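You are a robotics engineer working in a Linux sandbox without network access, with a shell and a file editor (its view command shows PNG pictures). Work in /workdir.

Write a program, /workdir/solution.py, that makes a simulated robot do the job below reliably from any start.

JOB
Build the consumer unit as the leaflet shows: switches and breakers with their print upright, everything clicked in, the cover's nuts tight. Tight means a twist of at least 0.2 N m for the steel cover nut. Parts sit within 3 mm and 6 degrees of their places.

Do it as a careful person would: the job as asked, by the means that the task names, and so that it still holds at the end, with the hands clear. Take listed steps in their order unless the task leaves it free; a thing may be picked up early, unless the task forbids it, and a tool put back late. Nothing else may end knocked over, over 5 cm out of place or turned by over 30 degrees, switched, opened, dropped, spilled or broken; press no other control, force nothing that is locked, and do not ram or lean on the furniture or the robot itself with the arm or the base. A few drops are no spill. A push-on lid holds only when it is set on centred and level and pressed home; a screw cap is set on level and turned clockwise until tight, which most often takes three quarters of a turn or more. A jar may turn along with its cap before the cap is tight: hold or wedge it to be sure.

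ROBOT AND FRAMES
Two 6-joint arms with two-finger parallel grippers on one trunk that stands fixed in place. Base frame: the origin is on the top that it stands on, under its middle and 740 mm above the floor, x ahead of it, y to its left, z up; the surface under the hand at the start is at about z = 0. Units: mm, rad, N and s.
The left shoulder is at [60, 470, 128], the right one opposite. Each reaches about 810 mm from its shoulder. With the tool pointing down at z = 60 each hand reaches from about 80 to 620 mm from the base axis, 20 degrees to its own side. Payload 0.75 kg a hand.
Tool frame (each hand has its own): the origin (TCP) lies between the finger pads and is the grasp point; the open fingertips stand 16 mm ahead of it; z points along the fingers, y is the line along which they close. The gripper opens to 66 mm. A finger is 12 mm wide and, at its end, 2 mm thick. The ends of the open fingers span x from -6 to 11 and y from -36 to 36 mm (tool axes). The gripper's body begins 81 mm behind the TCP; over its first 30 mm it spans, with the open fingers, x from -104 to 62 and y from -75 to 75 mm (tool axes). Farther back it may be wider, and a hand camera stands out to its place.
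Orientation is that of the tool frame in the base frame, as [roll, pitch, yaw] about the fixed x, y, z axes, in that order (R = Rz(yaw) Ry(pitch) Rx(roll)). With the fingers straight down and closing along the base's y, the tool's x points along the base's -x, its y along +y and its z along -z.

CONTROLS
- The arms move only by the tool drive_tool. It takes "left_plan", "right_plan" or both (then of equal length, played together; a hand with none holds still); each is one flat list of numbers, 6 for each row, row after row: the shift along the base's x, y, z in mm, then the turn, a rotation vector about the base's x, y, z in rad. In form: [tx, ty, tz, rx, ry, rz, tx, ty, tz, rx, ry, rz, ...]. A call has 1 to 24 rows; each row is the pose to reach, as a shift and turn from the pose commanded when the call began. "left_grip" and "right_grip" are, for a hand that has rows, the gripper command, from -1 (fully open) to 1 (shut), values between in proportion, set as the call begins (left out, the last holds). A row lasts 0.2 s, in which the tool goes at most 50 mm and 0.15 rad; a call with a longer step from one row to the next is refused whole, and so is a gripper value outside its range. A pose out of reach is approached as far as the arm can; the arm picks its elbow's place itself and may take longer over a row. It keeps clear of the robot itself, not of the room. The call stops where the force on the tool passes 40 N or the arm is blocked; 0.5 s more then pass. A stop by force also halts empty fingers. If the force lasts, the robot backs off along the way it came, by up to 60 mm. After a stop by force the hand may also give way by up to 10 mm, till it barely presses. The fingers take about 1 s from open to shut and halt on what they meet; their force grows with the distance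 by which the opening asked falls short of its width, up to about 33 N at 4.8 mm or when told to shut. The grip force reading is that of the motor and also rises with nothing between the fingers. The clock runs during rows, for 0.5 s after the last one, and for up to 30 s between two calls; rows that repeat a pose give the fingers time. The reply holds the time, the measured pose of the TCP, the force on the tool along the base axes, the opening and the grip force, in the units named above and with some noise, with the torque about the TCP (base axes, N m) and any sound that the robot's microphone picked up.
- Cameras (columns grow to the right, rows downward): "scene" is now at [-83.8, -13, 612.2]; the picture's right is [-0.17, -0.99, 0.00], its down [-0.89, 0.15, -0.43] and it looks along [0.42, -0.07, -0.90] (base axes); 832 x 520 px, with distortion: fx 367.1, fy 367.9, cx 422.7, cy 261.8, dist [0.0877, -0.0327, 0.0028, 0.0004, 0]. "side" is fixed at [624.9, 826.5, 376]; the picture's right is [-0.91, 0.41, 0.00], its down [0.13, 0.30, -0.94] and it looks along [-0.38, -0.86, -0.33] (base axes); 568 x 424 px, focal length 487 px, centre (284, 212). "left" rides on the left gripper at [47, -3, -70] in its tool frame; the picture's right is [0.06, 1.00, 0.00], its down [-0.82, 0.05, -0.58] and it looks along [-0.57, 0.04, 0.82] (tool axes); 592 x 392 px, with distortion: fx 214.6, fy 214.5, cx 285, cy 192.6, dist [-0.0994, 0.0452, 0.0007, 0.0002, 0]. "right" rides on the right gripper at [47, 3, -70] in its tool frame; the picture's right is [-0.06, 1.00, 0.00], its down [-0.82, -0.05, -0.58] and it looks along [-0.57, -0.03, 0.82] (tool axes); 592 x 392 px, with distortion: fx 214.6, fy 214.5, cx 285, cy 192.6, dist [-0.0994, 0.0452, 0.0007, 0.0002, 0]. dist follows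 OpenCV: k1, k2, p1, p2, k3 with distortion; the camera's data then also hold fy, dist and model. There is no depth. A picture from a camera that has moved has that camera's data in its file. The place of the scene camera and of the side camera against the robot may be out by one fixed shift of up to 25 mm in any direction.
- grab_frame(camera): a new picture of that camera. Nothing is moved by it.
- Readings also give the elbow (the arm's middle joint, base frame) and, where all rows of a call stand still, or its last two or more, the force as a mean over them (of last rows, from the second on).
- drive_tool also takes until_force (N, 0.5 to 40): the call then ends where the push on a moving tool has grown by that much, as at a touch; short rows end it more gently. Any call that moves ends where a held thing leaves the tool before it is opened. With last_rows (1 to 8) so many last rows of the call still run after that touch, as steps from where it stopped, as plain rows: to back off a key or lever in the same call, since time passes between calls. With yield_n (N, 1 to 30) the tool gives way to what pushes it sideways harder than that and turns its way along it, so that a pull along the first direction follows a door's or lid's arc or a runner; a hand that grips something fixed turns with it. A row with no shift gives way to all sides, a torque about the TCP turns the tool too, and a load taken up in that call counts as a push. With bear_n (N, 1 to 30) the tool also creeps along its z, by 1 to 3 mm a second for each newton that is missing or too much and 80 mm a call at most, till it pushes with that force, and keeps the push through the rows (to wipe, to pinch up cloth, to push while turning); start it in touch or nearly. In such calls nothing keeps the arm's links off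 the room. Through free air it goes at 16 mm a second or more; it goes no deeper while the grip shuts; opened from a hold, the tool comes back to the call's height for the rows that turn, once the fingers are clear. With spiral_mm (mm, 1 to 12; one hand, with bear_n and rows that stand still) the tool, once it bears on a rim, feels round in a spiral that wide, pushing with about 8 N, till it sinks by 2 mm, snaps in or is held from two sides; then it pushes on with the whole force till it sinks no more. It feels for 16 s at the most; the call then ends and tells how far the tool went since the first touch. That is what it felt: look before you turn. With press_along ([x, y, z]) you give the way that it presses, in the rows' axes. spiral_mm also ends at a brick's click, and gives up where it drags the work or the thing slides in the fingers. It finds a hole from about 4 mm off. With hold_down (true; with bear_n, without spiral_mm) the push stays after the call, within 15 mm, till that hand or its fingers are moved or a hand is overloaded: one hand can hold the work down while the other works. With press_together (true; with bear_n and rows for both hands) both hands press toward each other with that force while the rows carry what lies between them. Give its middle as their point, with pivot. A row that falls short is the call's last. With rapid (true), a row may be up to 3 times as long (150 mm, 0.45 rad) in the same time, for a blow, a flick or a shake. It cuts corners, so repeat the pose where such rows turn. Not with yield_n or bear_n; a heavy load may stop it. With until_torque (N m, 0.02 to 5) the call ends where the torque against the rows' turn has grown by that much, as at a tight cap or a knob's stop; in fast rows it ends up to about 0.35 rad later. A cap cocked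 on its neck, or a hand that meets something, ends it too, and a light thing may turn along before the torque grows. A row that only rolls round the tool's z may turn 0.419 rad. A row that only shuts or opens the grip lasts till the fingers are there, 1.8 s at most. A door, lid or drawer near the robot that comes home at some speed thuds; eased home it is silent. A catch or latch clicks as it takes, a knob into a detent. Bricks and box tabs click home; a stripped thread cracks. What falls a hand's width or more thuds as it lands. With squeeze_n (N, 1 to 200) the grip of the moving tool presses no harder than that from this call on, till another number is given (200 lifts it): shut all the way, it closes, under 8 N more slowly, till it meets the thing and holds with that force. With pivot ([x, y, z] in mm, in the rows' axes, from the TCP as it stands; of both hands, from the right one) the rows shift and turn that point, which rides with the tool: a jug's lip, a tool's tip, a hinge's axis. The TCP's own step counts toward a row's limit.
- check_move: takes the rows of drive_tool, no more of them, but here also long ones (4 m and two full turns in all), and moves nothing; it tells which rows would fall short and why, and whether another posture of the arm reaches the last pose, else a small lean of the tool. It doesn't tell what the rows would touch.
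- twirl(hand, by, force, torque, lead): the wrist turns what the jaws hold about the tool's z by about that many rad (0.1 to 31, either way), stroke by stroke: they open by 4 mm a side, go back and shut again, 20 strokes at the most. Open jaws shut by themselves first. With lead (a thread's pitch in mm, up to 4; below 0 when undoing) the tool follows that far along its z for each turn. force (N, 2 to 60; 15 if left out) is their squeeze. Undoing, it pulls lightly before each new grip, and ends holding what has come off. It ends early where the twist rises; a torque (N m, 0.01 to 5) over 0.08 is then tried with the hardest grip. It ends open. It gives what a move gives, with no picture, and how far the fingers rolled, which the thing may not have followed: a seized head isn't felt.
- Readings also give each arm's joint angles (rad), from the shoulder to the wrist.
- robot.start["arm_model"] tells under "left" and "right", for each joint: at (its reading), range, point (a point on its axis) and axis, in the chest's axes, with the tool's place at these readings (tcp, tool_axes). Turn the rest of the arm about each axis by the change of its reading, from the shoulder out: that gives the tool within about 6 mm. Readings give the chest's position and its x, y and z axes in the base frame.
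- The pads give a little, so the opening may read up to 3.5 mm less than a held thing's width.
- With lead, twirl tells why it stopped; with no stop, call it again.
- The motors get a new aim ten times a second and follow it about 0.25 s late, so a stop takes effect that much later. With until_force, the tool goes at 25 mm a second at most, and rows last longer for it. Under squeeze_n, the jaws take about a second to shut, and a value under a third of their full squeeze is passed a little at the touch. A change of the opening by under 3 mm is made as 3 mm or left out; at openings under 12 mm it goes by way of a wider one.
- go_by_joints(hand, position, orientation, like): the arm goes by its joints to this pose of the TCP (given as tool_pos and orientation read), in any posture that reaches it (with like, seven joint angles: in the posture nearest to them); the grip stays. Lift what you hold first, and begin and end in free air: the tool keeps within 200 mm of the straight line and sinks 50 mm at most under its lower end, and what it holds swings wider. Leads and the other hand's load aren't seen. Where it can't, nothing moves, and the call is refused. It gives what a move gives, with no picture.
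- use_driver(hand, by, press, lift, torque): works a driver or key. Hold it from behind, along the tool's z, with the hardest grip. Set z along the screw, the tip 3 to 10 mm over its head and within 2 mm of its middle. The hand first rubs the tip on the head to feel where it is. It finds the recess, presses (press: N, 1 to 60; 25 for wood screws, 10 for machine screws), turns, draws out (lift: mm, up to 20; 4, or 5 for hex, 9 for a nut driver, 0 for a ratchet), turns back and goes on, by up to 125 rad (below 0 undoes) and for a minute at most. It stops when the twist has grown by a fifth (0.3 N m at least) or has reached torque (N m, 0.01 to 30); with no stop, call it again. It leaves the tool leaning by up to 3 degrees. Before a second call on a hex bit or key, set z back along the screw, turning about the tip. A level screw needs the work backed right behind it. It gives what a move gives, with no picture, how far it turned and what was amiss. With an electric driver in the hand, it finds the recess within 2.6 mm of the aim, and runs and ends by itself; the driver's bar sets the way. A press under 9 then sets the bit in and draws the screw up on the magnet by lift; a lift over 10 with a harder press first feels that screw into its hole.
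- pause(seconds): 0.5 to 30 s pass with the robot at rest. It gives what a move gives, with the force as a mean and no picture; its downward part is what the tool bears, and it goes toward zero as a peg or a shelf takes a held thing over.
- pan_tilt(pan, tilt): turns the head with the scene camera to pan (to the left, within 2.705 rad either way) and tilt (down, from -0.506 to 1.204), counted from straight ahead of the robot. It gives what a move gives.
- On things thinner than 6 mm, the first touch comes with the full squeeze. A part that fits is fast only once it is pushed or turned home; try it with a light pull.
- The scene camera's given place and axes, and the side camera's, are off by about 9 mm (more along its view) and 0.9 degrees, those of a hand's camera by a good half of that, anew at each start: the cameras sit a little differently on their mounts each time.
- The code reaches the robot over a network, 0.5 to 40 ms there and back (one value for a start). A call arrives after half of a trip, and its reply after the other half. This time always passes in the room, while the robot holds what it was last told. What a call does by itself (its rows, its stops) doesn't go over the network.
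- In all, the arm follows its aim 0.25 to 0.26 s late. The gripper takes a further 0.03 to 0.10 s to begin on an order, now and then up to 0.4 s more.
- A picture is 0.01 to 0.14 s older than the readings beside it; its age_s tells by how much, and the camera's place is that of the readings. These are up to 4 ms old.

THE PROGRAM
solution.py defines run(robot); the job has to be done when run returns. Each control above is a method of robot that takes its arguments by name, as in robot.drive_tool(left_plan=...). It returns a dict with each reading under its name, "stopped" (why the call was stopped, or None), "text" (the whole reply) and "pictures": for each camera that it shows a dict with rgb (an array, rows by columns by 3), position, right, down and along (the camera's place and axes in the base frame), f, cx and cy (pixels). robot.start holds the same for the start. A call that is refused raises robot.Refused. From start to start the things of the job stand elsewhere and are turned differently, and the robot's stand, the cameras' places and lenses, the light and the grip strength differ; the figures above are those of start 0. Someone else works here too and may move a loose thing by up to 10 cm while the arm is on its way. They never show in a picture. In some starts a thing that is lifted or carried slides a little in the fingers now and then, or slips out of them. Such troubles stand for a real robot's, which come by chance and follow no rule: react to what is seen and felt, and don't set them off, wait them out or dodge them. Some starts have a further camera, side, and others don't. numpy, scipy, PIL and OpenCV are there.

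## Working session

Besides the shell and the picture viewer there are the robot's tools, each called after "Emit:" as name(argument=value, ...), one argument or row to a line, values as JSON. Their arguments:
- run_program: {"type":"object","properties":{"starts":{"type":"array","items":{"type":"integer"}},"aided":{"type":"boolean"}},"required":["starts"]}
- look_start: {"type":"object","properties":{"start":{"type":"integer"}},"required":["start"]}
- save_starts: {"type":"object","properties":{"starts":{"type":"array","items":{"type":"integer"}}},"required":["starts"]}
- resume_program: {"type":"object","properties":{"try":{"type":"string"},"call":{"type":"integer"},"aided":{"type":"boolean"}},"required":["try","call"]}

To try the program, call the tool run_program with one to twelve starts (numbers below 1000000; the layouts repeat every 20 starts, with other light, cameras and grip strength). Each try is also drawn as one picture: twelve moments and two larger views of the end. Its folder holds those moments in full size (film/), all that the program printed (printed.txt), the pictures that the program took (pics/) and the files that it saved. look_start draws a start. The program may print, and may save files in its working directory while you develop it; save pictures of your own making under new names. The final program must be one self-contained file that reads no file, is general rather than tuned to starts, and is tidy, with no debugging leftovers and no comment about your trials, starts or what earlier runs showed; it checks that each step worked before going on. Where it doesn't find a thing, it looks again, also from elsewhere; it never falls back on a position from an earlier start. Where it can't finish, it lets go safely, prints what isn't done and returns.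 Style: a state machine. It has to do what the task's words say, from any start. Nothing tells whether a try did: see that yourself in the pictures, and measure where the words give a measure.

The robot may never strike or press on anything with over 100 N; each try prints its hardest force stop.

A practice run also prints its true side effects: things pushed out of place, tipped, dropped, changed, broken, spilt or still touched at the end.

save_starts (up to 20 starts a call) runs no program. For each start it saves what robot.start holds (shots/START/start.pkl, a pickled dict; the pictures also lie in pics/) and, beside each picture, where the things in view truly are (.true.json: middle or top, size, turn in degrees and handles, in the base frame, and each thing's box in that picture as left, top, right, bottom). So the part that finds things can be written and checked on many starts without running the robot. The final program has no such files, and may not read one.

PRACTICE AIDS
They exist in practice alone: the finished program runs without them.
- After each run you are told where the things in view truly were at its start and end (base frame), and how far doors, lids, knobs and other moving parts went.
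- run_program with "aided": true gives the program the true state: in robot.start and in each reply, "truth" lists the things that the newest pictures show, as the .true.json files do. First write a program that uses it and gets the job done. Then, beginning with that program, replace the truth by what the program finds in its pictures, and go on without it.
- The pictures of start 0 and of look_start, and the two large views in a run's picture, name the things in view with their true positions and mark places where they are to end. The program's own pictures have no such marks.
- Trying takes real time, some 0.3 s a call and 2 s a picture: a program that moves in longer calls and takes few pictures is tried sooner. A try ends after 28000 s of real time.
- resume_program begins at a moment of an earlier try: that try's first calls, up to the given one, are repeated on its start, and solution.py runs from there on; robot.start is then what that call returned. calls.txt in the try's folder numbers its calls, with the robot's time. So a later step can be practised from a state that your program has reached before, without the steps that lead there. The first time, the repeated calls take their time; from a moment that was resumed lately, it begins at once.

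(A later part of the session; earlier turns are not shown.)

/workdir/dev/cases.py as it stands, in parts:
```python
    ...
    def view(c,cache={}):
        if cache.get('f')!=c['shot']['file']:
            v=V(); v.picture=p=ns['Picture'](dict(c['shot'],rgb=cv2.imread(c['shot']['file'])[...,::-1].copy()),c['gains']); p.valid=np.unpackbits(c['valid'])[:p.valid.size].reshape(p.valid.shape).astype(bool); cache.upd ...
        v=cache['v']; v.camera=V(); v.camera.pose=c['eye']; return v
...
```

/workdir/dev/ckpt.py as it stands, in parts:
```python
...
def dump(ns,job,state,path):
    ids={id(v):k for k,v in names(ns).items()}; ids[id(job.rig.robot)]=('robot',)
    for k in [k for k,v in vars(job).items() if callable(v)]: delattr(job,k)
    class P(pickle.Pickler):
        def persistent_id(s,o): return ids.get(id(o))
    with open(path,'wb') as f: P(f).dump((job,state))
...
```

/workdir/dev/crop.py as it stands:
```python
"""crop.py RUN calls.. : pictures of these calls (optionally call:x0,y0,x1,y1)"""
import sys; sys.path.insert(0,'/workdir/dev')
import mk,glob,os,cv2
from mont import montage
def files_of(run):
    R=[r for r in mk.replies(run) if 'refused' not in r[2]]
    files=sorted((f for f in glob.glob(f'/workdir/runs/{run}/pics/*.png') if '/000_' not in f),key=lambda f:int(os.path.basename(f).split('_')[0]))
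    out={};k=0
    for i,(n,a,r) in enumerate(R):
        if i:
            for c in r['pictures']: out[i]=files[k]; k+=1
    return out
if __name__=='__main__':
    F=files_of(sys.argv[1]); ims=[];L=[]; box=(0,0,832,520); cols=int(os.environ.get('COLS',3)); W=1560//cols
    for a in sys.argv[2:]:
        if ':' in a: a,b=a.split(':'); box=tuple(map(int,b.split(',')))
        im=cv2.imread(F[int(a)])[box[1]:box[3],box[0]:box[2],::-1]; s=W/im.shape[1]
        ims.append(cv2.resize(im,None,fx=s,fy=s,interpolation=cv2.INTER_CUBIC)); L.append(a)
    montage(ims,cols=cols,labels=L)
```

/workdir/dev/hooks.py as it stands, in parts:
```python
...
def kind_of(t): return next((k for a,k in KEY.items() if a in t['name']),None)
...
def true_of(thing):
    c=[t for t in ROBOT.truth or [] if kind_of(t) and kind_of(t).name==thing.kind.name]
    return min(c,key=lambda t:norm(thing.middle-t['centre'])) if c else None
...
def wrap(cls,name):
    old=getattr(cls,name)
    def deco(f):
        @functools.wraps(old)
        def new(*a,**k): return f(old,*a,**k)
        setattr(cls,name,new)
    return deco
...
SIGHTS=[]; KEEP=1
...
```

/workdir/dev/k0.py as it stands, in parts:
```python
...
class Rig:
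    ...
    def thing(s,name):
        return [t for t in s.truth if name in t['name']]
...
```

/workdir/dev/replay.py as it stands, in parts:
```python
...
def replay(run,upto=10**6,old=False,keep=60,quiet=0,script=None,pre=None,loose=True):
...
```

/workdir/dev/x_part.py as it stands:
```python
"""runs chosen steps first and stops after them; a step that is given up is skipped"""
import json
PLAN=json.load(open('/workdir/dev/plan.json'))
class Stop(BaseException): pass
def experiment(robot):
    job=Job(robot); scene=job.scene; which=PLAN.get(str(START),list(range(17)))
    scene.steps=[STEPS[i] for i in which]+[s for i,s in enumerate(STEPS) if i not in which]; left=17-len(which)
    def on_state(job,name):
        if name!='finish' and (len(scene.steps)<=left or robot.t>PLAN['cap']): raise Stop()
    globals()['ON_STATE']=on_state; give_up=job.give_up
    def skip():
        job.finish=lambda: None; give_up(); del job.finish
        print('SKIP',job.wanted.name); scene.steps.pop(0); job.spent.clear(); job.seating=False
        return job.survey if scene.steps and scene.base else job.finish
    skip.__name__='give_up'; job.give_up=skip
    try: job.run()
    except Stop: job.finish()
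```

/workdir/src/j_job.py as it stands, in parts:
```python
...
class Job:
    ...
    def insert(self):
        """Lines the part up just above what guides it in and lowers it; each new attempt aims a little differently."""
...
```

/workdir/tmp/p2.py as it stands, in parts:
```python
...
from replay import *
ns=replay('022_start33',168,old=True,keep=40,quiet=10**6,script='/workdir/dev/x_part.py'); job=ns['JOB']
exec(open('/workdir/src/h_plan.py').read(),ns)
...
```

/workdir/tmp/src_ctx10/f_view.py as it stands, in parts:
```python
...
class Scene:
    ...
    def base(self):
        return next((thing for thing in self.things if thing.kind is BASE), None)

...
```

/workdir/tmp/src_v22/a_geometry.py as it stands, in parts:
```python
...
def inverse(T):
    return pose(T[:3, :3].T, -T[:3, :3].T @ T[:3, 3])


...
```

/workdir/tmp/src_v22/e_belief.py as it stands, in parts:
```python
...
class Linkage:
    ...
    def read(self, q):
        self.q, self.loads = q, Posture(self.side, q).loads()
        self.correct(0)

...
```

View /workdir/tmp/a.png

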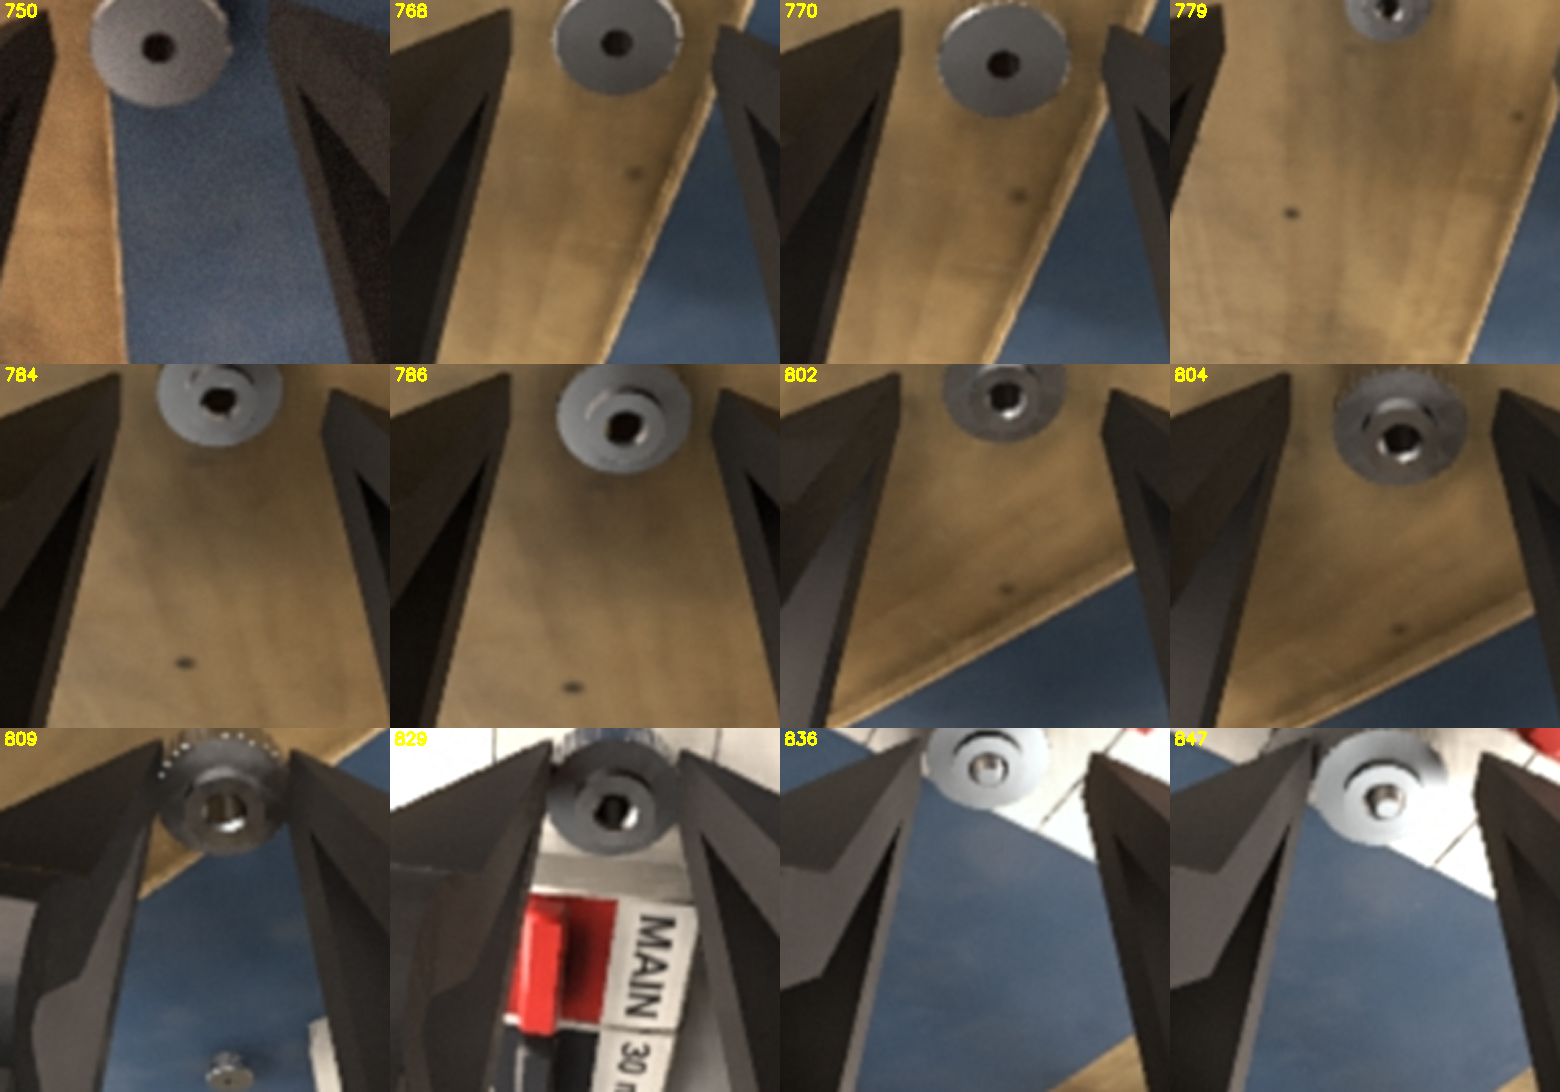

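```bash
cd /workdir; cat src/d_vision.py
```

```text
# ---------------------------------------------------------------- fitting models to pictures

def camera_pose(shot):
    axes = np.column_stack([shot['right'], shot['down'], shot['along']])
    return pose(Rotation.from_matrix(axes).as_matrix(), shot['position'])


class Picture:
    """A picture freed of its lens distortion and colour cast."""

    lens_maps = {}

    def __init__(self, shot, gains=(1, 1, 1)):
        self.height, self.width = shot['rgb'].shape[:2]
        self.f, self.centre = float(shot['f']), np.float32([shot['cx'], shot['cy']])
        lens = (self.f, shot.get('fy', self.f), *self.centre, *shot.get('dist', [0] * 5))
        if lens not in self.lens_maps:
            f, fy, cx, cy = lens[:4]
            u, v = cv2.initUndistortRectifyMap(
                np.array([[f, 0, cx], [0, fy, cy], [0, 0, 1]]), np.array(lens[4:], float), None,
                np.array([[f, 0, cx], [0, f, cy], [0, 0, 1]]), (self.width, self.height), cv2.CV_32FC1)
            valid = (u > 2) & (v > 2) & (u < self.width - 3) & (v < self.height - 3)
            self.lens_maps[lens] = u, v, np.pad(valid[3:-3, 3:-3], 3)
        u, v, self.valid = self.lens_maps[lens]
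        flat = cv2.remap(shot['rgb'].astype(np.float32), u, v, cv2.INTER_CUBIC, borderMode=cv2.BORDER_REPLICATE)
        self.rgb = np.maximum(cv2.GaussianBlur(flat, (0, 0), 0.6), 0) * np.float32(gains)
        self.maps = {}

    def covered(self, solids, margin):
        """The pixels that convex solids, given by their corners in the camera's frame, cover."""
        mask = np.zeros(self.valid.shape, np.uint8)
        for corners in solids:
            ahead, behind = corners[corners[:, 2] >= 5], corners[corners[:, 2] < 5]
            if len(ahead):
                cuts = ahead[:, None] + (behind - ahead[:, None]) * (5 - ahead[:, None, 2:]) / (behind - ahead[:, None])[..., 2:]
                pixels = np.round(self.project(np.vstack([ahead, *cuts])) * 4).astype(np.int32)
                cv2.fillConvexPoly(mask, cv2.convexHull(pixels), 1, cv2.LINE_8, 2)
        return cv2.dilate(mask, np.ones((2 * margin + 1,) * 2, np.uint8)).astype(bool)

    def blank_out(self, mask):
        self.valid = self.valid & ~mask

    def index(self, u, v):
        """Where pixels lie in the flattened picture; those outside it fall on its border."""
        return np.clip(v + 0.5, 0, self.height - 1).astype(np.int32) * self.width \
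            + np.clip(u + 0.5, 0, self.width - 1).astype(np.int32)

    def usable(self, pixels):
        return self.valid.take(self.index(pixels[..., 0], pixels[..., 1]))

    def suits(self, materials):
        """How well each pixel suits each material: a row a material, filled for those named."""
        if 'tint' not in self.maps:
            self.maps['tint'] = tints(self.rgb.reshape(-1, 3))
            self.maps['suits'] = np.zeros((len(LOOKS) + 1, self.width * self.height), np.float16)
        for material in set(np.unique(materials)) - {NOTHING} - set(self.maps):
            self.maps['suits'][material], self.maps[material] = likeness(self.maps['tint'], material), True
        return self.maps['suits']

    def evidence(self, material):
        """How much each pixel speaks for a material."""
        if ('evidence', material) not in self.maps:
            self.maps['evidence', material] = evidence(tints(self.rgb.reshape(-1, 3)), material).astype(np.float16)
        return self.maps['evidence', material]

    def edges(self, scale):
        """Edge strength by doubled direction, smeared over about that many pixels."""
        if 'tensor' not in self.maps:
            du, dv = (cv2.Sobel(self.rgb, -1, *d, scale=1 / 8) for d in ((1, 0), (0, 1)))
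            uu, vv, uv = (du * du).sum(2), (dv * dv).sum(2), (du * dv).sum(2)
            self.maps['tensor'] = np.dstack([uu - vv, 2 * uv]) / (uu + vv + 9 ** 2)[..., None]
        if ('edges', scale) not in self.maps:
            smeared = cv2.GaussianBlur(self.maps['tensor'] * self.valid[..., None], (0, 0), scale * 0.7)
            smeared *= 1 + 0.4 * scale
            self.maps['edges', scale] = (smeared / np.maximum(1, norm(smeared, axis=2))[..., None]).reshape(-1, 2).T.copy()
        return self.maps['edges', scale]

    def pixel(self, x, y, z):
        scale = self.f / np.maximum(z, 1e-3)
        return x * scale + self.centre[0], y * scale + self.centre[1]

    def project(self, points):
        return np.stack(self.pixel(*np.moveaxis(points, -1, 0)), -1)

    def rays(self, pixels):
        flat = (np.asarray(pixels, float) - self.centre) / self.f
        return unit(np.concatenate([flat, np.ones_like(flat[..., :1])], -1))

    def shows(self, points):
        return (points[..., 2] > 15) & self.usable(self.project(points))

    def colours(self, pixels):
        pixels = np.asarray(pixels, np.float32)
        if not len(pixels):
            return np.zeros((*pixels.shape[:-1], 3))
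        grid = pixels.reshape(len(pixels), -1, 2)
        found = cv2.remap(self.rgb, grid, None, cv2.INTER_LINEAR, borderMode=cv2.BORDER_REPLICATE)
        return found.reshape(*pixels.shape[:-1], 3)


def tints(rgb):
    logs = np.log(rgb + 15)
    return logs[..., 0] - logs[..., 1], logs[..., 2] - logs[..., 1], np.maximum(
        np.maximum(rgb[..., 0], rgb[..., 1]), rgb[..., 2])


def likeness(tint, material):
    """How well colours suit a material, from 0 to 1."""
    red, blue, bright = tint
    want_red, want_blue, stray, dimmest, brightest, _ = np.moveaxis(LOOKS[material], -1, 0)
    off = ((red - want_red) ** 2 + (blue - want_blue) ** 2) / (2.2 * stray) ** 2
    off = off + (np.maximum(np.maximum(dimmest - bright, bright - brightest), 0) / 20) ** 2
    return 1 / (1 + off ** 2)


def allowance(tint, material):
    """Like likeness, but it allows for glare and shade, which fade a colour, and for light thrown back by the wood."""
    red, blue, bright = tint
    want_red, want_blue, stray, dimmest, brightest, _ = np.moveaxis(LOOKS[material], -1, 0)
    faintest = np.clip(np.minimum((245 - bright) / 90, bright / 80), 0, 1)
    strength = np.clip((red * want_red + blue * want_blue) / (want_red ** 2 + want_blue ** 2 + 1e-6), faintest, 1)
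    red, blue = red - strength * want_red, blue - strength * want_blue
    warmth = np.clip(0.55 * red - 0.83 * blue, 0, np.clip((150 - bright) / 400, 0, 0.17))
    off = ((red - 0.55 * warmth) ** 2 + (blue + 0.83 * warmth) ** 2) / (2.2 * stray + 0.1) ** 2
    off = off + (np.maximum(np.maximum(0.5 * dimmest - bright, bright - 1.4 * brightest), 0) / 20) ** 2
    return np.maximum(likeness(tint, material), 0.65 / (1 + off ** 2))


def evidence(tint, material):
    """How much colours speak for a material and against the bare ground; below zero if they don't."""
    own, bare = likeness(tint, material), np.maximum(likeness(tint, MATERIAL['mat']), likeness(tint, MATERIAL['wood']))
    return LOOKS[material, 5] * own * (1 - bare) - (1 - own) * (0.7 + bare)


class Outline:
    """The points of a shape's edges that a camera should see, and what lies on either side."""

    def __init__(self, picture, shape, T, others, spacing=3.0, most=450):
        eye = -T[:3, :3].T @ T[:3, 3]
        sight = eye - shape.edge
        left, right = (shape.left * sight).sum(1) > 0, (shape.right * sight).sum(1) > 0
        which = np.flatnonzero((left != right) | (left & shape.sharp))
        points = apply(T, shape.edge[which])
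        step = picture.project(points + shape.run[which] @ T[:3, :3].T) - picture.project(points)
        share = norm(step, axis=1) * picture.shows(points) / spacing
        chance = np.zeros(len(sight))
        chance[which] = np.minimum(1, share * min(1, 2.5 * most / (np.minimum(share, 1).sum() + 1)))
        keep = shape.edge_lot[which] < chance[which]
        which, points = which[keep], points[keep]
        normal = unit(step[keep])[:, ::-1] * (1, -1)
        placed = [(shape, T), *others]
        keep = cast(placed, unit(points))[0] > norm(points, axis=1) - 0.4
        which, points, normal = which[keep], points[keep], normal[keep]
        pixels = picture.project(points)
        depth, paint, facing = cast(placed, picture.rays(np.vstack([pixels + a * normal for a in (-0.7, 0.7, -2.3, 2.3)])))
        depth, facing = np.minimum(depth, 1e4).reshape(4, -1)[:2], facing.reshape(4, -1, 3)
        paint, farther = paint.reshape(2, 2, -1)
        distance = norm(points, axis=1)
        free, hidden = (way * (end - distance) > 2 + 5 * distance / picture.f
                        for way, end in ((1, depth.max(0)), (-1, depth.min(0))))
        keep = ((paint[0] != paint[1]) | free | ((facing[0] * facing[1]).sum(1) < 0.85) | shape.drawn[which]) \
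            & ~hidden & ~(free & (paint == MATERIAL['mirror']).any(0))
        self.which, self.points = which[keep], shape.edge[which[keep]]
        self.pixels, self.normal, self.paint = pixels[keep], normal[keep], farther[:, keep]
        self.length = norm(np.cross(shape.run[self.which], unit(sight[self.which])), axis=1) / chance[self.which]
        self.drawn = shape.drawn[self.which]
        self.weight = (np.where((paint[0] != paint[1]) | shape.drawn[which], 1.0, 0.3)
                       * np.where((paint == farther).all(0), 1.0, 0.35))[keep]

    def __len__(self):
        return len(self.points)

    def profile(self, picture, reach):
        """How much it looks like the expected edge at each whole step across it, and the gradient."""
        steps = np.arange(-reach - 3, reach + 4)
        across = self.pixels[:, None] + steps[:, None] * self.normal[:, None]
        aside = self.normal[:, None, ::-1] * (1, -1)
        colours = (picture.colours(across - aside) + picture.colours(across) + picture.colours(across + aside)) / 3
        gradient = norm(colours[:, 4:-2] - colours[:, 2:-4], axis=2) / 2
        darker = ((colours[:, 5:-1] + colours[:, 1:-5]) / 2 - colours[:, 3:-3]).mean(2)
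        gradient[self.drawn] = np.maximum(darker[self.drawn], 0)
        tint = tints(colours)
        suits = []
        for side, part in ((0, np.s_[:, 1:-5]), (1, np.s_[:, 5:-1])):
            own, other, seen = self.paint[side][:, None], self.paint[1 - side][:, None], [t[part] for t in tint]
            suits.append(0.2 + 0.8 * np.where(own == NOTHING, 1 - 0.6 * likeness(seen, other), allowance(seen, own)))
        return gradient ** 2 / (gradient ** 2 + 7 ** 2) * suits[0] * suits[1] * picture.usable(across[:, 3:-3]), gradient

    def candidates(self, picture, reach, count=3):
        """The likeliest places of each edge point across the edge, and their scores."""
        score, gradient = self.profile(picture, reach + 1)
        before, here, after = gradient[:, :-2], gradient[:, 1:-1], gradient[:, 2:]
        score = np.where((here >= before) & (here > after), score[:, 1:-1], 0)
        offset = np.arange(-reach, reach + 1) + np.clip(
            (after - before) / (2 * np.maximum(2 * here - before - after, 1e-3)), -0.5, 0.5)
        best = np.argsort(-score, axis=1)[:, :count]
        return np.take_along_axis(offset, best, 1), np.take_along_axis(score, best, 1)

    def slopes(self, picture, T):
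        """The points' offsets across their edges at the pose T, and how these change as T is nudged."""
        arm = self.points @ T[:3, :3].T
        points = arm + T[:3, 3]
        flat = points[:, :2] / points[:, 2:]
        by_shift = np.column_stack([self.normal, -(self.normal * flat).sum(1)]) * (picture.f / points[:, 2:])
        offset = ((flat * picture.f + picture.centre - self.pixels) * self.normal).sum(1)
        return offset, np.hstack([by_shift, np.cross(arm, by_shift)])


def search(picture, shape, guess, covariance, others, seed):
    """The pose, among those that the covariance allows, whose outline lies best on the picture's edges."""
    outline = Outline(picture, shape, guess, others, 4.0, 70)
    if len(outline) < 8:
        return guess
    slopes = outline.slopes(picture, guess)[1]
    doubt = math.sqrt(np.median(((slopes @ covariance) * slopes).sum(1)))
    if doubt < 1.2:
        return guess
    draw, root = np.random.default_rng(seed), np.linalg.cholesky(covariance)
    arm, (nu, nv) = outline.points @ guess[:3, :3].T, np.float32(outline.normal.T)
    by_step = np.concatenate([np.eye(3)[:, None] + 0 * arm, np.cross(np.eye(3)[:, None], arm)]).transpose(2, 0, 1)
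    points, by_step = np.float32(arm + guess[:3, 3]).T[:, None], np.float32(root.T @ by_step)
    suits, paint = picture.suits(outline.paint), outline.paint
    layer = np.int32(np.where(paint == NOTHING, paint[::-1], paint) * suits.shape[1])
    floor, gain = np.float32(np.where(paint == NOTHING, 1, 0.3)), np.float32(np.where(paint == NOTHING, -0.42, 0.7))
    worth = outline.weight * ~outline.drawn
    worth *= rarity(slopes, worth, np.linalg.inv(covariance))
    best, jitter = np.zeros((1, 6)), 1.2
    for scale in [s for s in (12, 8, 5, 3, 2) if s < doubt * 0.7] + [1.5, 1.5]:
        tries = np.vstack([best, np.repeat(best, 600 // len(best), 0) + draw.normal(size=(600, 6)) * jitter])
        u, v = picture.pixel(*(points + np.float32(tries) @ by_step))
        at, (along, aslant) = picture.index(u, v), picture.edges(scale)
        score = np.maximum(along.take(at) * (nu * nu - nv * nv) + aslant.take(at) * (2 * nu * nv), 0)
        for side, way in enumerate(SIDES):
            aside = way * (1 + 0.6 * scale)
            score *= floor[side] + gain[side] * suits.take(layer[side] + picture.index(u + aside * nu, v + aside * nv))
        score = np.where(picture.valid.take(at), score, 0.1) @ worth / worth.sum()
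        best = tries[np.argsort(0.002 * (tries ** 2).sum(1) - score)[:30]]
        jitter = min(jitter * 0.55, 0.8 * scale / doubt)
    return nudged(guess, root @ best[0])


class Fit:
    """A shape's pose in a camera's frame, refined from a guess with the given covariance."""

    def __init__(self, picture, shape, guess, covariance, others=(), seed=0):
        self.shape, self.pose = shape, search(picture, shape, guess, covariance, others, seed)
        self.prior, self.searched = np.linalg.inv(covariance), self.pose is not guess
        for reach in (9, 3):
            outline = self.outline = Outline(picture, shape, self.pose, others, most=450 if reach < 5 else 250)
            if len(outline) < 8:
                self.information, self.pull, self.hits = np.zeros((6, 6)), np.zeros(6), np.zeros(len(outline))
                self.match = self.support = 0.0
                return
            self.places, self.scores = outline.candidates(picture, reach)
            self.slopes, self.back = outline.slopes(picture, self.pose)[1], difference(guess, self.pose)
            self.trust = outline.weight * min(1.0, 60 / outline.weight.sum()) / 0.5 ** 2
            faint = (outline.paint == MATERIAL['black']).all(0)
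            self.worth = outline.weight * rarity(self.slopes, self.trust, self.prior) * np.where(faint, 0.4, 1)
            step = self.settle(np.zeros(6), (3, 2, 1.4, 1) if reach > 4 else (1.6, 1.2, 0.9, 0.8))
            while reach > 4:
                best = max([step] + [self.settle(leap, (1.4, 1)) for leap in self.leaps(step)], key=self.merit)
                if self.merit(best) < self.merit(step) + 0.004:
                    break
                step = best
            self.information, pull = self.equations(step, 0.8)
            self.pose, self.pull = nudged(self.pose, step), pull - self.information @ step
            self.hits = self.hitting(step)
            self.support, self.match = float(self.hits @ outline.weight), self.hits @ self.worth / self.worth.sum()

    def hitting(self, steps):
        miss = self.places - (steps @ self.slopes.T)[..., None]
        return np.minimum(1, (self.scores / (1 + miss ** 2 / 4) ** 2).max(-1) / 0.35)

    def merit(self, steps):
        off = steps - self.back
        return self.hitting(steps) @ self.worth / self.worth.sum() - 0.002 * ((off @ self.prior) * off).sum(-1)

    def equations(self, step, width):
        belief = self.scores * np.exp(-0.5 * ((self.places - (self.slopes @ step)[:, None]) / width) ** 2)
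        weight = belief / (belief.sum(1, keepdims=True) + 0.08) * self.trust[:, None]
        return self.slopes.T @ (self.slopes * weight.sum(1)[:, None]), self.slopes.T @ (weight * self.places).sum(1)

    def settle(self, step, widths):
        for width in widths:
            information, pull = self.equations(step, width)
            step = np.linalg.solve(information + self.prior, pull + self.prior @ self.back)
        return step

    def leaps(self, step):
        """The best few steps that put a stray point on an edge and disturb the others least."""
        miss = self.places - (self.slopes @ step)[:, None]
        point, place = np.nonzero((self.scores > 0.15) & (self.hitting(step) < 0.5)[:, None])
        ways = self.slopes[point] @ np.linalg.inv(self.equations(step, 1)[0] + self.prior)
        give = (ways * self.slopes[point]).sum(1)
        leaps = (step + ways * (miss[point, place] / give)[:, None])[np.argsort(miss[point, place] ** 2 / give)[:80]]
        return leaps[np.argsort(-self.merit(leaps))[:3]]


def rarity(slopes, weight, prior):
    """How much each edge point tells that the others don't, about 1 on average."""
    leverage = ((slopes @ np.linalg.inv(slopes.T @ (slopes * weight[:, None]) + prior)) * slopes).sum(1)
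    return np.clip((leverage / leverage.mean()) ** 0.7, 0.4, 3)


class Surface:
    """Points of a shape's faces that a camera should see, each with the area that it stands for."""

    def __init__(self, picture, shape, T, others, lowest=-np.inf):
        facing = (shape.face_normal * unit(-T[:3, :3].T @ T[:3, 3] - shape.face)).sum(1)
        every = np.flatnonzero((facing > 0.1) & (shape.face[:, 2] > lowest))
        which = every[:250]
        paint, points = shape.face_paint[which], apply(T, shape.face[which])
        area = facing[which] * shape.face_area * np.bincount(shape.face_paint[every])[paint] / np.bincount(paint)[paint]
        own = cast([(shape, T)], unit(points))[0] > norm(points, axis=1) - 0.4
        keep = own & picture.shows(points) & (cast(others, unit(points))[0] > norm(points, axis=1) - 0.4)
        self.paint, self.area = paint[keep], area[keep]
        self.share = self.area.sum() / (area[own].sum() + 1e-9)
        self.colours = picture.colours(picture.project(points))[keep]
        self.match = allowance(tints(self.colours), self.paint) @ self.area / (self.area.sum() + 1e-9)
        self.evidence = evidence(tints(self.colours), self.paint) @ self.area


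def mottling(picture, shape, T):
    """The share of the changes in brightness within a shape's outline that its slopes and materials don't explain."""
    corners = picture.project(apply(T, shape.hull))
    low, high = np.clip([corners.min(0) - 1, corners.max(0) + 2], 0, (picture.width, picture.height)).astype(int)
    if (high - low).min() < 8:
        return 1.0
    pixels, window = np.mgrid[low[0]:high[0], low[1]:high[1]].T, np.s_[low[1]:high[1], low[0]:high[0]]
    _, paint, normal = cast([(shape, T)], picture.rays(pixels.reshape(-1, 2)))
    terms = np.column_stack([paint[:, None] == np.unique(shape.paint), normal,
                             normal[:, [0, 0, 1, 0, 1]] * normal[:, [1, 2, 2, 0, 1]]])
    inside = (paint != NOTHING).reshape(pixels.shape[:2]) & picture.valid[window]
    inside = cv2.erode(inside.astype(np.uint8), np.ones((5, 5)), borderValue=0) > 0
    if inside.sum() < 30:
        return 1.0
    terms = cv2.GaussianBlur(terms.reshape(*inside.shape, -1), (0, 0), 0.9)[inside]
    brightness = picture.rgb[window].mean(2)[inside]
    return (brightness - terms @ np.linalg.lstsq(terms, brightness, rcond=1e-3)[0]).std() / (brightness.std() + 0.1) + 0.01


def find_fingers(picture, opening, guess):
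    """The tool's pose in its own camera's frame, from where the fingers show."""
    first = Fit(picture, fingers(opening), guess, spread((5, 5, 9), 0.5))
    return Fit(picture, fingers(opening), pose(guess[:3, :3], first.pose[:3, 3]), spread(1, 0.5))
```

```bash
cd /workdir; mkdir -p tmp/harv; cat > dev/harvest.py <<'E'
"""harvest.py RUN: replays a run and pickles every tracked/adopted sighting for offline study"""
import sys; sys.path.insert(0,'/workdir/dev')
from replay import *
from crop import files_of
run=sys.argv[1]; F=files_of(run); OUT=[]
src=open('/workdir/dev/x_part.py').read()+'''
def note(view,thing,s,how,before):
    job=JOB; arm=next((a for a in job.rig.arms if a.camera is view.camera),None)
    OUT.append(dict(n=ROBOT.n,how=how,state=STATE[0],kind=thing.kind.name,file=F[ROBOT.n],shot={k:v for k,v in view.shot.items() if k!='rgb'},gains=view.camera.gains.copy(),
        fit=s.fit.pose,match=s.fit.match,good=s.good,info=s.fit.information,before=before,after=inverse(view.camera.pose)@thing.pose,cam=view.camera.pose,camlocal=view.camera.local,side=view.camera.name,
        opening=arm and arm.opening,held=bool(arm and arm.held is thing),left=len(job.scene.steps),base=job.scene.base and job.scene.base.pose,
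        others=[(t.kind.name,inverse(view.camera.pose)@t.pose) for t in job.scene.things if t is not thing],truth=true_of(thing),truebase=next((t for t in ROBOT.truth or [] if kind_of(t) is BASE),None)))
STATE=['']
for _n in 'prepare calibrate survey search inspect pick set_down hand_over seat insert lift press regrip tighten release check recover'.split():
    @wrap(Job,_n)
    def _(old,self): STATE[0]=old.__name__; return old(self)
@wrap(View,'track')
def _(old,self,thing,*a,**k):
    before=inverse(self.camera.pose)@thing.pose; n=len(SIGHTS); r=old(self,thing,*a,**k)
    note(self,thing,max([s for s in SIGHTS[-2:] if s.n==ROBOT.n and s.kind is thing.kind] or SIGHTS[-1:],key=lambda s:s.fit.match),'track',before); return r
@wrap(View,'adopt')
def _(old,self,s,*a,**k):
    th=old(self,s,*a,**k); note(self,th,s,'adopt',None); return th
'''
open(f'/workdir/tmp/harv/x_{run}.py','w').write(src)
def pre(ns): ns['OUT']=OUT; ns['F']=F
replay(run,old=True,keep=2,quiet=10**6,script=f'/workdir/tmp/harv/x_{run}.py',pre=pre)
pickle.dump(OUT,open(f'/workdir/tmp/harv/{run}.pkl','wb')); print(run,len(OUT),OUT[-1]['n'])
E
(for s in 110 107 102 111 109 104 100 101 103 105 106 108; do echo 023_start$s; done | xargs -P2 -n1 timeout 1500 python3 dev/harvest.py > tmp/harv/log.txt 2>&1 &) ; cat src/h_plan.py src/g_room.py
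```

```text
# ---------------------------------------------------------------- planning the grips

# Corners of the hand that come nearest to the ground, and where the hands meet to pass a part over.
HAND_CORNERS = np.vstack([corners for corners, _ in HAND_BODY])
MEETING_POINTS = np.array([(290, 0, 170), (230, 0, 200), (330, 0, 230)])
Move = collections.namedtuple('Move', 'action arm grip station taker', defaults=[None])


def strain(side, tools, floor):
    """What poses of the tool cost the arm, with no regard to things in the way; infinite if it can't take them."""
    cost = np.full(tools.shape[:-2], np.inf)
    lowest = (tools[..., 2, :3] @ HAND_CORNERS.T).min(-1) + tools[..., 2, 3]
    likely = (tools[..., 2, 2] < 0.1) & (lowest > floor)
    q = joints_for(side, tools[likely])
    tilt, room = np.arccos(np.clip(-tools[likely][:, 2, 2], -1, 1)), leeway(q)
    cost[likely] = np.where(room > 0, 1 + 0.5 * tilt ** 2 + 5 * np.maximum(0, 1.1 - q[:, 2]) ** 2
                            + 8 * np.maximum(0, 0.25 - room) ** 2 + 2 * (tilt > 1.1) * (lowest[likely] < 70), np.inf)
    return cost


def reach_in(kind, tool):
    """How far the fingertips of a grip reach past the part's nearest edge between them."""
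    points = apply(inverse(tool), kind.beads)
    return TIP[2] - points[np.abs(points[:, 0] - TIP[0]) < 16, 2].min()


def free_spots(scene, room, kind):
    """Flat and roomy spots, to the left, in the middle and to the right, where a part can be set down."""
    spots = np.mgrid[130:420:15, -360:361:15].reshape(2, -1).T
    around = turns(np.arange(12) * pi / 6, 2)[:, :2, 0] * (0.85 * kind.shape.radius + 6)
    spots = spots[np.ptp(scene.ground(spots[:, None] + around), axis=1) == 0]
    beads = np.pad(spots, ((0, 0), (0, 1)), constant_values=20)[:, None] + 0.0
    gaps = Room(lambda points: -np.inf, room.obstacles).clearance(beads, np.array([kind.shape.radius + 25]))
    spots, gaps = spots[gaps > -15], gaps[gaps > -15]
    return [spots[(norm(spots - aim, axis=1) - 2.5 * gaps).argmin()]
            for aim in ((210, 0), (250, 190), (250, -190)) if len(spots)]


class Planner:
    """Finds the cheapest chain of picks, set-downs and hand-overs that brings a part to a seat, or to any free spot.

    Its graph joins holds (an arm with a grip) to the poses at which they can take or leave the part,
    and these to places, which gather the poses that look the same: the goal, where the part is now, and
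    others. Edges are checked for collisions only once they lie on the cheapest path; least is the gap
    that they must leave. After setbacks, chance has a say in the costs, so that other ways are tried.
    A part that stays is only gripped where it is, and not lifted.
    """

    def __init__(self, scene, arms, thing, seat, least, setbacks, stays):
        self.arms, self.kind, self.room, self.stays = arms, thing.kind, Room.of(scene, thing), stays
        self.seats, self.least, self.checked = seat is not None, least, {}
        kind, holder = thing.kind, next((arm for arm in arms if arm.held is thing), None)
        self.grips = list(kind.grips) + ([holder.actual_grip()] if holder else [])
        self.spare = np.array([9] * len(kind.grips) + [3] * bool(holder))
        self.holds = list(itertools.product(arms, self.grips))
        usable = np.array([not holder or grip is not self.grips[-1] or arm is holder for arm, grip in self.holds])
        places = [(0, scene.base.pose @ seat)] if self.seats else []
        places += [] if holder else [(1, self.levelled(thing))]
        stances = itertools.product([] if stays else free_spots(scene, self.room, kind), kind.stances[~kind.rare])
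        places += [((i + 2) * self.seats, kind.resting(R, spot, scene.ground(spot))) for i, (spot, R) in enumerate(stances)]
        self.place = np.repeat([number for number, _ in places], len(kind.same))
        self.poses = np.array([T @ same for _, T in places for same in kind.same]).reshape(-1, 4, 4)
        self.goal = len(self.holds) + len(self.poses)
        self.start = (arms.index(holder) + 1) * len(self.grips) - 1 if holder else self.goal + 1

        cost = self.strains(self.poses, scene.ground(self.poses[:, :3, 3]))
        cost[~usable] = np.inf
        if self.seats:
            cost[:, self.place == 0] += [[self.seating(grip, same) for same in kind.same] for _, grip in self.holds]
        hold, at = np.nonzero(np.isfinite(cost))
        weight = cost[hold, at]
        for i in np.flatnonzero((self.place[at] == 1) | (hold == self.start)):
            arm, grip = self.holds[hold[i]]
            weight[i] += 0.1 * norm(joints_for(arm.side, self.poses[at[i]] @ grip.tool) - arm.q)
        edges = [(hold, len(self.holds) + at, weight)] + ([self.hand_overs(usable)] if kind in BARS else [])
        rows, columns, weights = map(np.concatenate, zip(*edges))
        weights += np.random.default_rng(setbacks).random(len(weights)) * min(setbacks, 3) * 0.6
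        self.graph = csr_matrix((np.append(weights, np.full(len(self.poses), 0.01)), (
            np.append(rows, np.arange(len(self.holds), self.goal)), np.append(columns, self.goal + self.place))),
            shape=(self.goal + len(places) + 2,) * 2)

    def seating(self, grip, same):
        """What a grip costs at the seat; more if the hand leans over the modules that are in already."""
        return grip.seating * (4 if self.kind in MODULES and (same @ grip.tool)[0, 2] > 0 else 1)

    @staticmethod
    def levelled(thing):
        """A thing's pose; a round one is turned about its axis till its y is level."""
        T = thing.pose
        return T @ pose(rot_z(math.atan2(T[2, 1], T[2, 0]))) if thing.kind.round else T

    def strains(self, poses, ground):
        tools = poses @ np.array([grip.tool for grip in self.grips])[:, None]
        return np.vstack([strain(arm.side, tools, ground + self.spare[:, None]) for arm in self.arms])

    def hand_overs(self, usable):
        """The edges between holds of the two arms that can meet in the air, each at an own part of the bar."""
        self.meetings = np.array([pose(R, MEETING_POINTS[i % 3]) for i, R in enumerate(
            Rotation.random(450, np.random.default_rng(3)).as_matrix())])
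        self.meeting_cost = self.strains(self.meetings, 70)
        self.meeting_cost[~usable] = np.inf
        left, right = np.split(self.meeting_cost, 2)
        along = np.array([apply(grip.tool, TIP)[0] for grip in self.grips])
        cost = np.where(np.abs(along[:, None] - along) > 20, (left[:, None] + right).min(2), np.inf)
        a, b = np.nonzero(np.isfinite(cost))
        return a, b + len(self.grips), cost[a, b] + 0.5

    def check(self, a, b):
        """The stations that an edge stands for, and what they add to its cost."""
        arm, grip = self.holds[a]
        if b >= len(self.holds):
            at = b - len(self.holds)
            least = self.least - 2 * (self.stays or self.seats and self.place[at] == 0)
            station = Station(self.room, arm.side, self.kind, self.poses[at], grip, least, not self.stays)
            return {a: station}, station.cost
        for i in np.argsort(self.meeting_cost[a] + self.meeting_cost[b])[:3]:
            stations = {}
            for own, other in ((a, b), (b, a)):
                (arm, grip), (partner, its_grip) = self.holds[own], self.holds[other]
                posture = Posture(partner.side, joints_for(partner.side, self.meetings[i] @ its_grip.tool))
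                stations[own] = Station(self.room.with_arm(posture, its_grip.width), arm.side, self.kind,
                                        self.meetings[i], grip, 4.0, lifts=False)
            if np.isfinite(cost := stations[a].cost + stations[b].cost):
                return stations, cost
        return None, np.inf

    def chain(self):
        """The nodes of the cheapest path that is free of collisions, or None."""
        for _ in range(400):
            cost, before = dijkstra(self.graph, directed=False, indices=self.goal, return_predecessors=True)
            if cost[self.start] > 100:
                return None
            nodes = [self.start]
            while nodes[-1] != self.goal:
                nodes.append(before[nodes[-1]])
            fresh = [edge for edge in map(tuple, map(sorted, itertools.pairwise(nodes)))
                     if edge[0] < len(self.holds) and edge not in self.checked]
            if not fresh:
                return nodes
            for edge in fresh:
                self.checked[edge], extra = self.check(*edge)
                self.graph[edge] += min(extra, 1000)
                if np.isinf(extra):
                    break
            else:
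                if len(self.checked) > 40:
                    return nodes
        return None

    def next_move(self):
        nodes = self.chain()
        if nodes is None:
            return None
        if self.start >= len(self.holds):
            hold, action = nodes[2], 'pick'
            return Move(action, *self.holds[hold], self.checked[hold, nodes[1]][hold])
        stations = self.checked[tuple(sorted(nodes[:2]))]
        if nodes[1] < len(self.holds):
            return Move('hand_over', *self.holds[self.start], stations[self.start],
                        Move('pick', *self.holds[nodes[1]], stations[nodes[1]]))
        action = 'seat' if self.seats and self.place[nodes[1] - len(self.holds)] == 0 else 'set_down'
        return Move(action, *self.holds[self.start], stations[self.start])


# ---------------------------------------------------------------- keeping clear

# The camera's post and the arms' pedestals; the leaflet with its stand, in the leaflet's own frame.
FIXTURES = blocks_of([box((-120, 50), (-50, 50), (0, 130), 'robot'), box((-130, 25), (-25, 25), (0, 700), 'robot'),
                      *(box((60 - r, 60 + r), (s * 470 - r, s * 470 + r), (0, top), 'robot')
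                        for s in SIDES for r, top in ((105, 15), (75, 180)))])
LEAFLET = blocks_of([box((-210, 210), (0, 300), (-60, 0), 'white')])
LEAFLET_ON_BENCH = pose(rot_x(radians(60)), (0, 122, 3))
AMPLE, HIGH_ROAD = 30.0, 95.0


def beads_at(side, q, beads):
    """The forearm's beads and the given ones of the tool, in the base frame, for each row of joint angles."""
    posture = Posture(side, q)
    forearm = posture.elbow[:, None] + np.linspace(0, 1, 7)[:, None] * (posture.wrist - posture.elbow)[:, None]
    points = np.hstack([beads[:, :3] @ posture.tool[:, :3, :3].transpose(0, 2, 1) + posture.tool[:, None, :3, 3], forearm])
    return points, np.append(beads[:, 3], np.full(7, 45))


def carried(kind, held_at):
    """The beads of a part that a hand holds at a pose in its tool frame."""
    return np.pad(apply(held_at, kind.beads), ((0, 0), (0, 1)))


class Room:
    """The ground, and obstacles that each have a pose and blocks; round ones are turned about their z."""

    def __init__(self, ground, obstacles):
        self.ground, self.obstacles = ground, obstacles

    @classmethod
    def of(cls, scene, without):
        return cls(scene.ground, [(np.eye(4), FIXTURES, False), (scene.bench.pose @ LEAFLET_ON_BENCH, LEAFLET, False)]
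                   + [(thing.pose, thing.kind.blocks, thing.kind.round) for thing in scene.things if thing is not without])

    def with_arm(self, posture, opening):
        return Room(self.ground, self.obstacles + [
            (posture.tool, hand_blocks(opening), False),
            (pose(posture.forearm, posture.elbow), blocks_of(FOREARM_SHAPE.solids), False)])

    def clearance(self, points, radii):
        """How far each row of beads is from everything, up to AMPLE."""
        flat, reach = points.reshape(-1, 3), np.tile(radii, len(points)) + AMPLE
        gaps = flat[:, 2] - self.ground(flat)
        for T, blocks, round_ in self.obstacles:
            low, high = blocks[:, 0].min(0), blocks[:, 1].max(0)
            top = T[2, 3] + np.maximum(T[2, :3] * low, T[2, :3] * high).sum()
            which = np.flatnonzero(flat[:, 2] - reach < top)
            local = (flat[which] - T[:3, 3]) @ T[:3, :3]
            near = np.maximum(low - local, local - high).max(1) < reach[which]
            which, local = which[near], local[near]
            if round_:
                local = np.column_stack([norm(local[:, :2], axis=1), np.zeros(len(local)), local[:, 2]])
            beyond = np.maximum(blocks[:, 0] - local[:, None], local[:, None] - blocks[:, 1])
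            distance = norm(np.maximum(beyond, 0), axis=2) + np.minimum(beyond.max(2), 0)
            gaps[which] = np.minimum(gaps[which], distance.min(1))
        return np.minimum((gaps.reshape(len(points), -1) - radii).min(1), AMPLE)


def levers(side, path):
    """About how far the hand goes for each rad of each joint."""
    return np.array([norm(Posture(side, path).tool[:, :3, 3] - SHOULDERS[side], axis=1).max(), 450, 450, 250, 250, 250])


def sampled(side, corners, pitch):
    """Joint angles along straight lines between corners, about that many mm of the hand's way apart."""
    path, scale = [corners[:1]], levers(side, corners)
    for a, b in itertools.pairwise(corners):
        path.append(np.linspace(a, b, 2 + int(norm((b - a) * scale) / pitch))[1:])
    return np.vstack(path)


def lacking(gaps, wanted, ramp):
    """The most by which the gaps along a path fall short; from its ends on, what is wanted grows by a ramp."""
    steps = ramp * np.arange(len(gaps))
    return (np.minimum(wanted, np.minimum(gaps[0] + steps, gaps[-1] + steps[::-1]) - 3) - gaps).max()


def route(room, side, start, goal, beads):
    """The corners of a way by the joints that keeps clear: straight if it can, else raised and drawn in."""
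    draw, raised = np.random.default_rng(2), np.array([0, -1, 0, 0, 0, 0])
    detours = [[]] + [vias for lift in (0.07, 0.15, 0.27, 0.42) for a, b in [(start + raised * lift, goal + raised * lift)]
                      for vias in ([a], [b], [a, b])]
    for _ in range(90):
        lift, fold = draw.uniform(0.05, 0.4, 2), draw.uniform(0, 0.8)
        middle = start + (goal - start) * draw.random(6) + raised * (lift.mean() + fold) + (0, 0, 1.3 * fold, 0, 0, 0)
        detours.append([start + raised * lift[0], np.clip(middle, LOWEST, HIGHEST), goal + raised * lift[1]])
    best, shortfall = None, 22
    for vias in detours:
        corners = np.array([start, *vias, goal])
        path = sampled(side, corners, 14)
        points, radii = beads_at(side, path, beads)
        gaps, heights = room.clearance(points, radii), (points[..., 2] - radii).min(1)
        short = max(lacking(gaps, AMPLE - 6, 2.5), min(6, 0.3 * lacking(heights, HIGH_ROAD, 5)))
        if leeway(path).min() > min(0, leeway(start), leeway(goal)) - 0.03 and gaps.min() > min(6, gaps[0], gaps[-1]) - 1 \
                and short < shortfall:
            best, shortfall = corners, short
            if shortfall <= 0:
                break
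    return best


class Exit:
    """The straight way of a hand from where it holds a part to where it is clear, with or without the part.

    If need be, it stretches the arm a little past the joint angles that are used otherwise.
    """

    def __init__(self, room, side, kind, at, tool, opening, laden):
        line = np.repeat(tool[None], 18, 0)
        line[:, :3, 3] += np.arange(18)[:, None] * 8 * (UP if laden else -tool[:3, 2])
        path = joints_for(side, line)
        path = path[np.logical_and.accumulate((leeway(path) > -0.12) & (np.abs(path - path[0]).max(1) < 1.2))]
        self.path, self.tightest, self.stretch = None, -np.inf, 0.0
        if len(path) > 1:
            hand = beads_at(side, path, hand_beads(round(opening)))
            gaps = room.clearance(*hand)
            load = beads_at(side, path, carried(kind, inverse(tool) @ at)) if laden else hand
            rest = (room if laden else Room(room.ground, [(at, kind.blocks, kind.round)])).clearance(*load)
            clear, stretch = np.minimum(np.minimum(gaps, rest), 20), np.maximum(-leeway(path), 0)
            end = (clear + 100 * (clear > 9) + 0.1 * np.minimum(load[0][..., 2].min(1), 90) - 400 * stretch).argmax()
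            if clear[end] > 9:
                self.path, self.tightest, self.stretch = path[:end + 1], gaps[:end + 1].min(), stretch[end]


class Station:
    """A hand with a grip on a part at a pose: how it gets there and away, and what that costs."""

    def __init__(self, room, side, kind, at, grip, least, lifts=True):
        self.at, self.tool, self.least, self.cost = at, at @ grip.tool, least, np.inf
        for gap in (14, 8):
            self.opening = min(OPEN, grip.width + gap)
            self.empty = self.laden = Exit(room, side, kind, at, self.tool, self.opening, False)
            if self.empty.tightest > least + 0.4 * (gap - 8):
                break
        if lifts and self.empty.tightest > least:
            self.laden = Exit(room, side, kind, at, self.tool, grip.width, True)
        tightest = min(self.empty.tightest, self.laden.tightest)
        if tightest > least:
            self.cost = 0.3 * (gap == 8) + 1.2 * max(0.0, 1 - (tightest - least) / 5) \
                + 40 * max(self.empty.stretch, self.laden.stretch)
```

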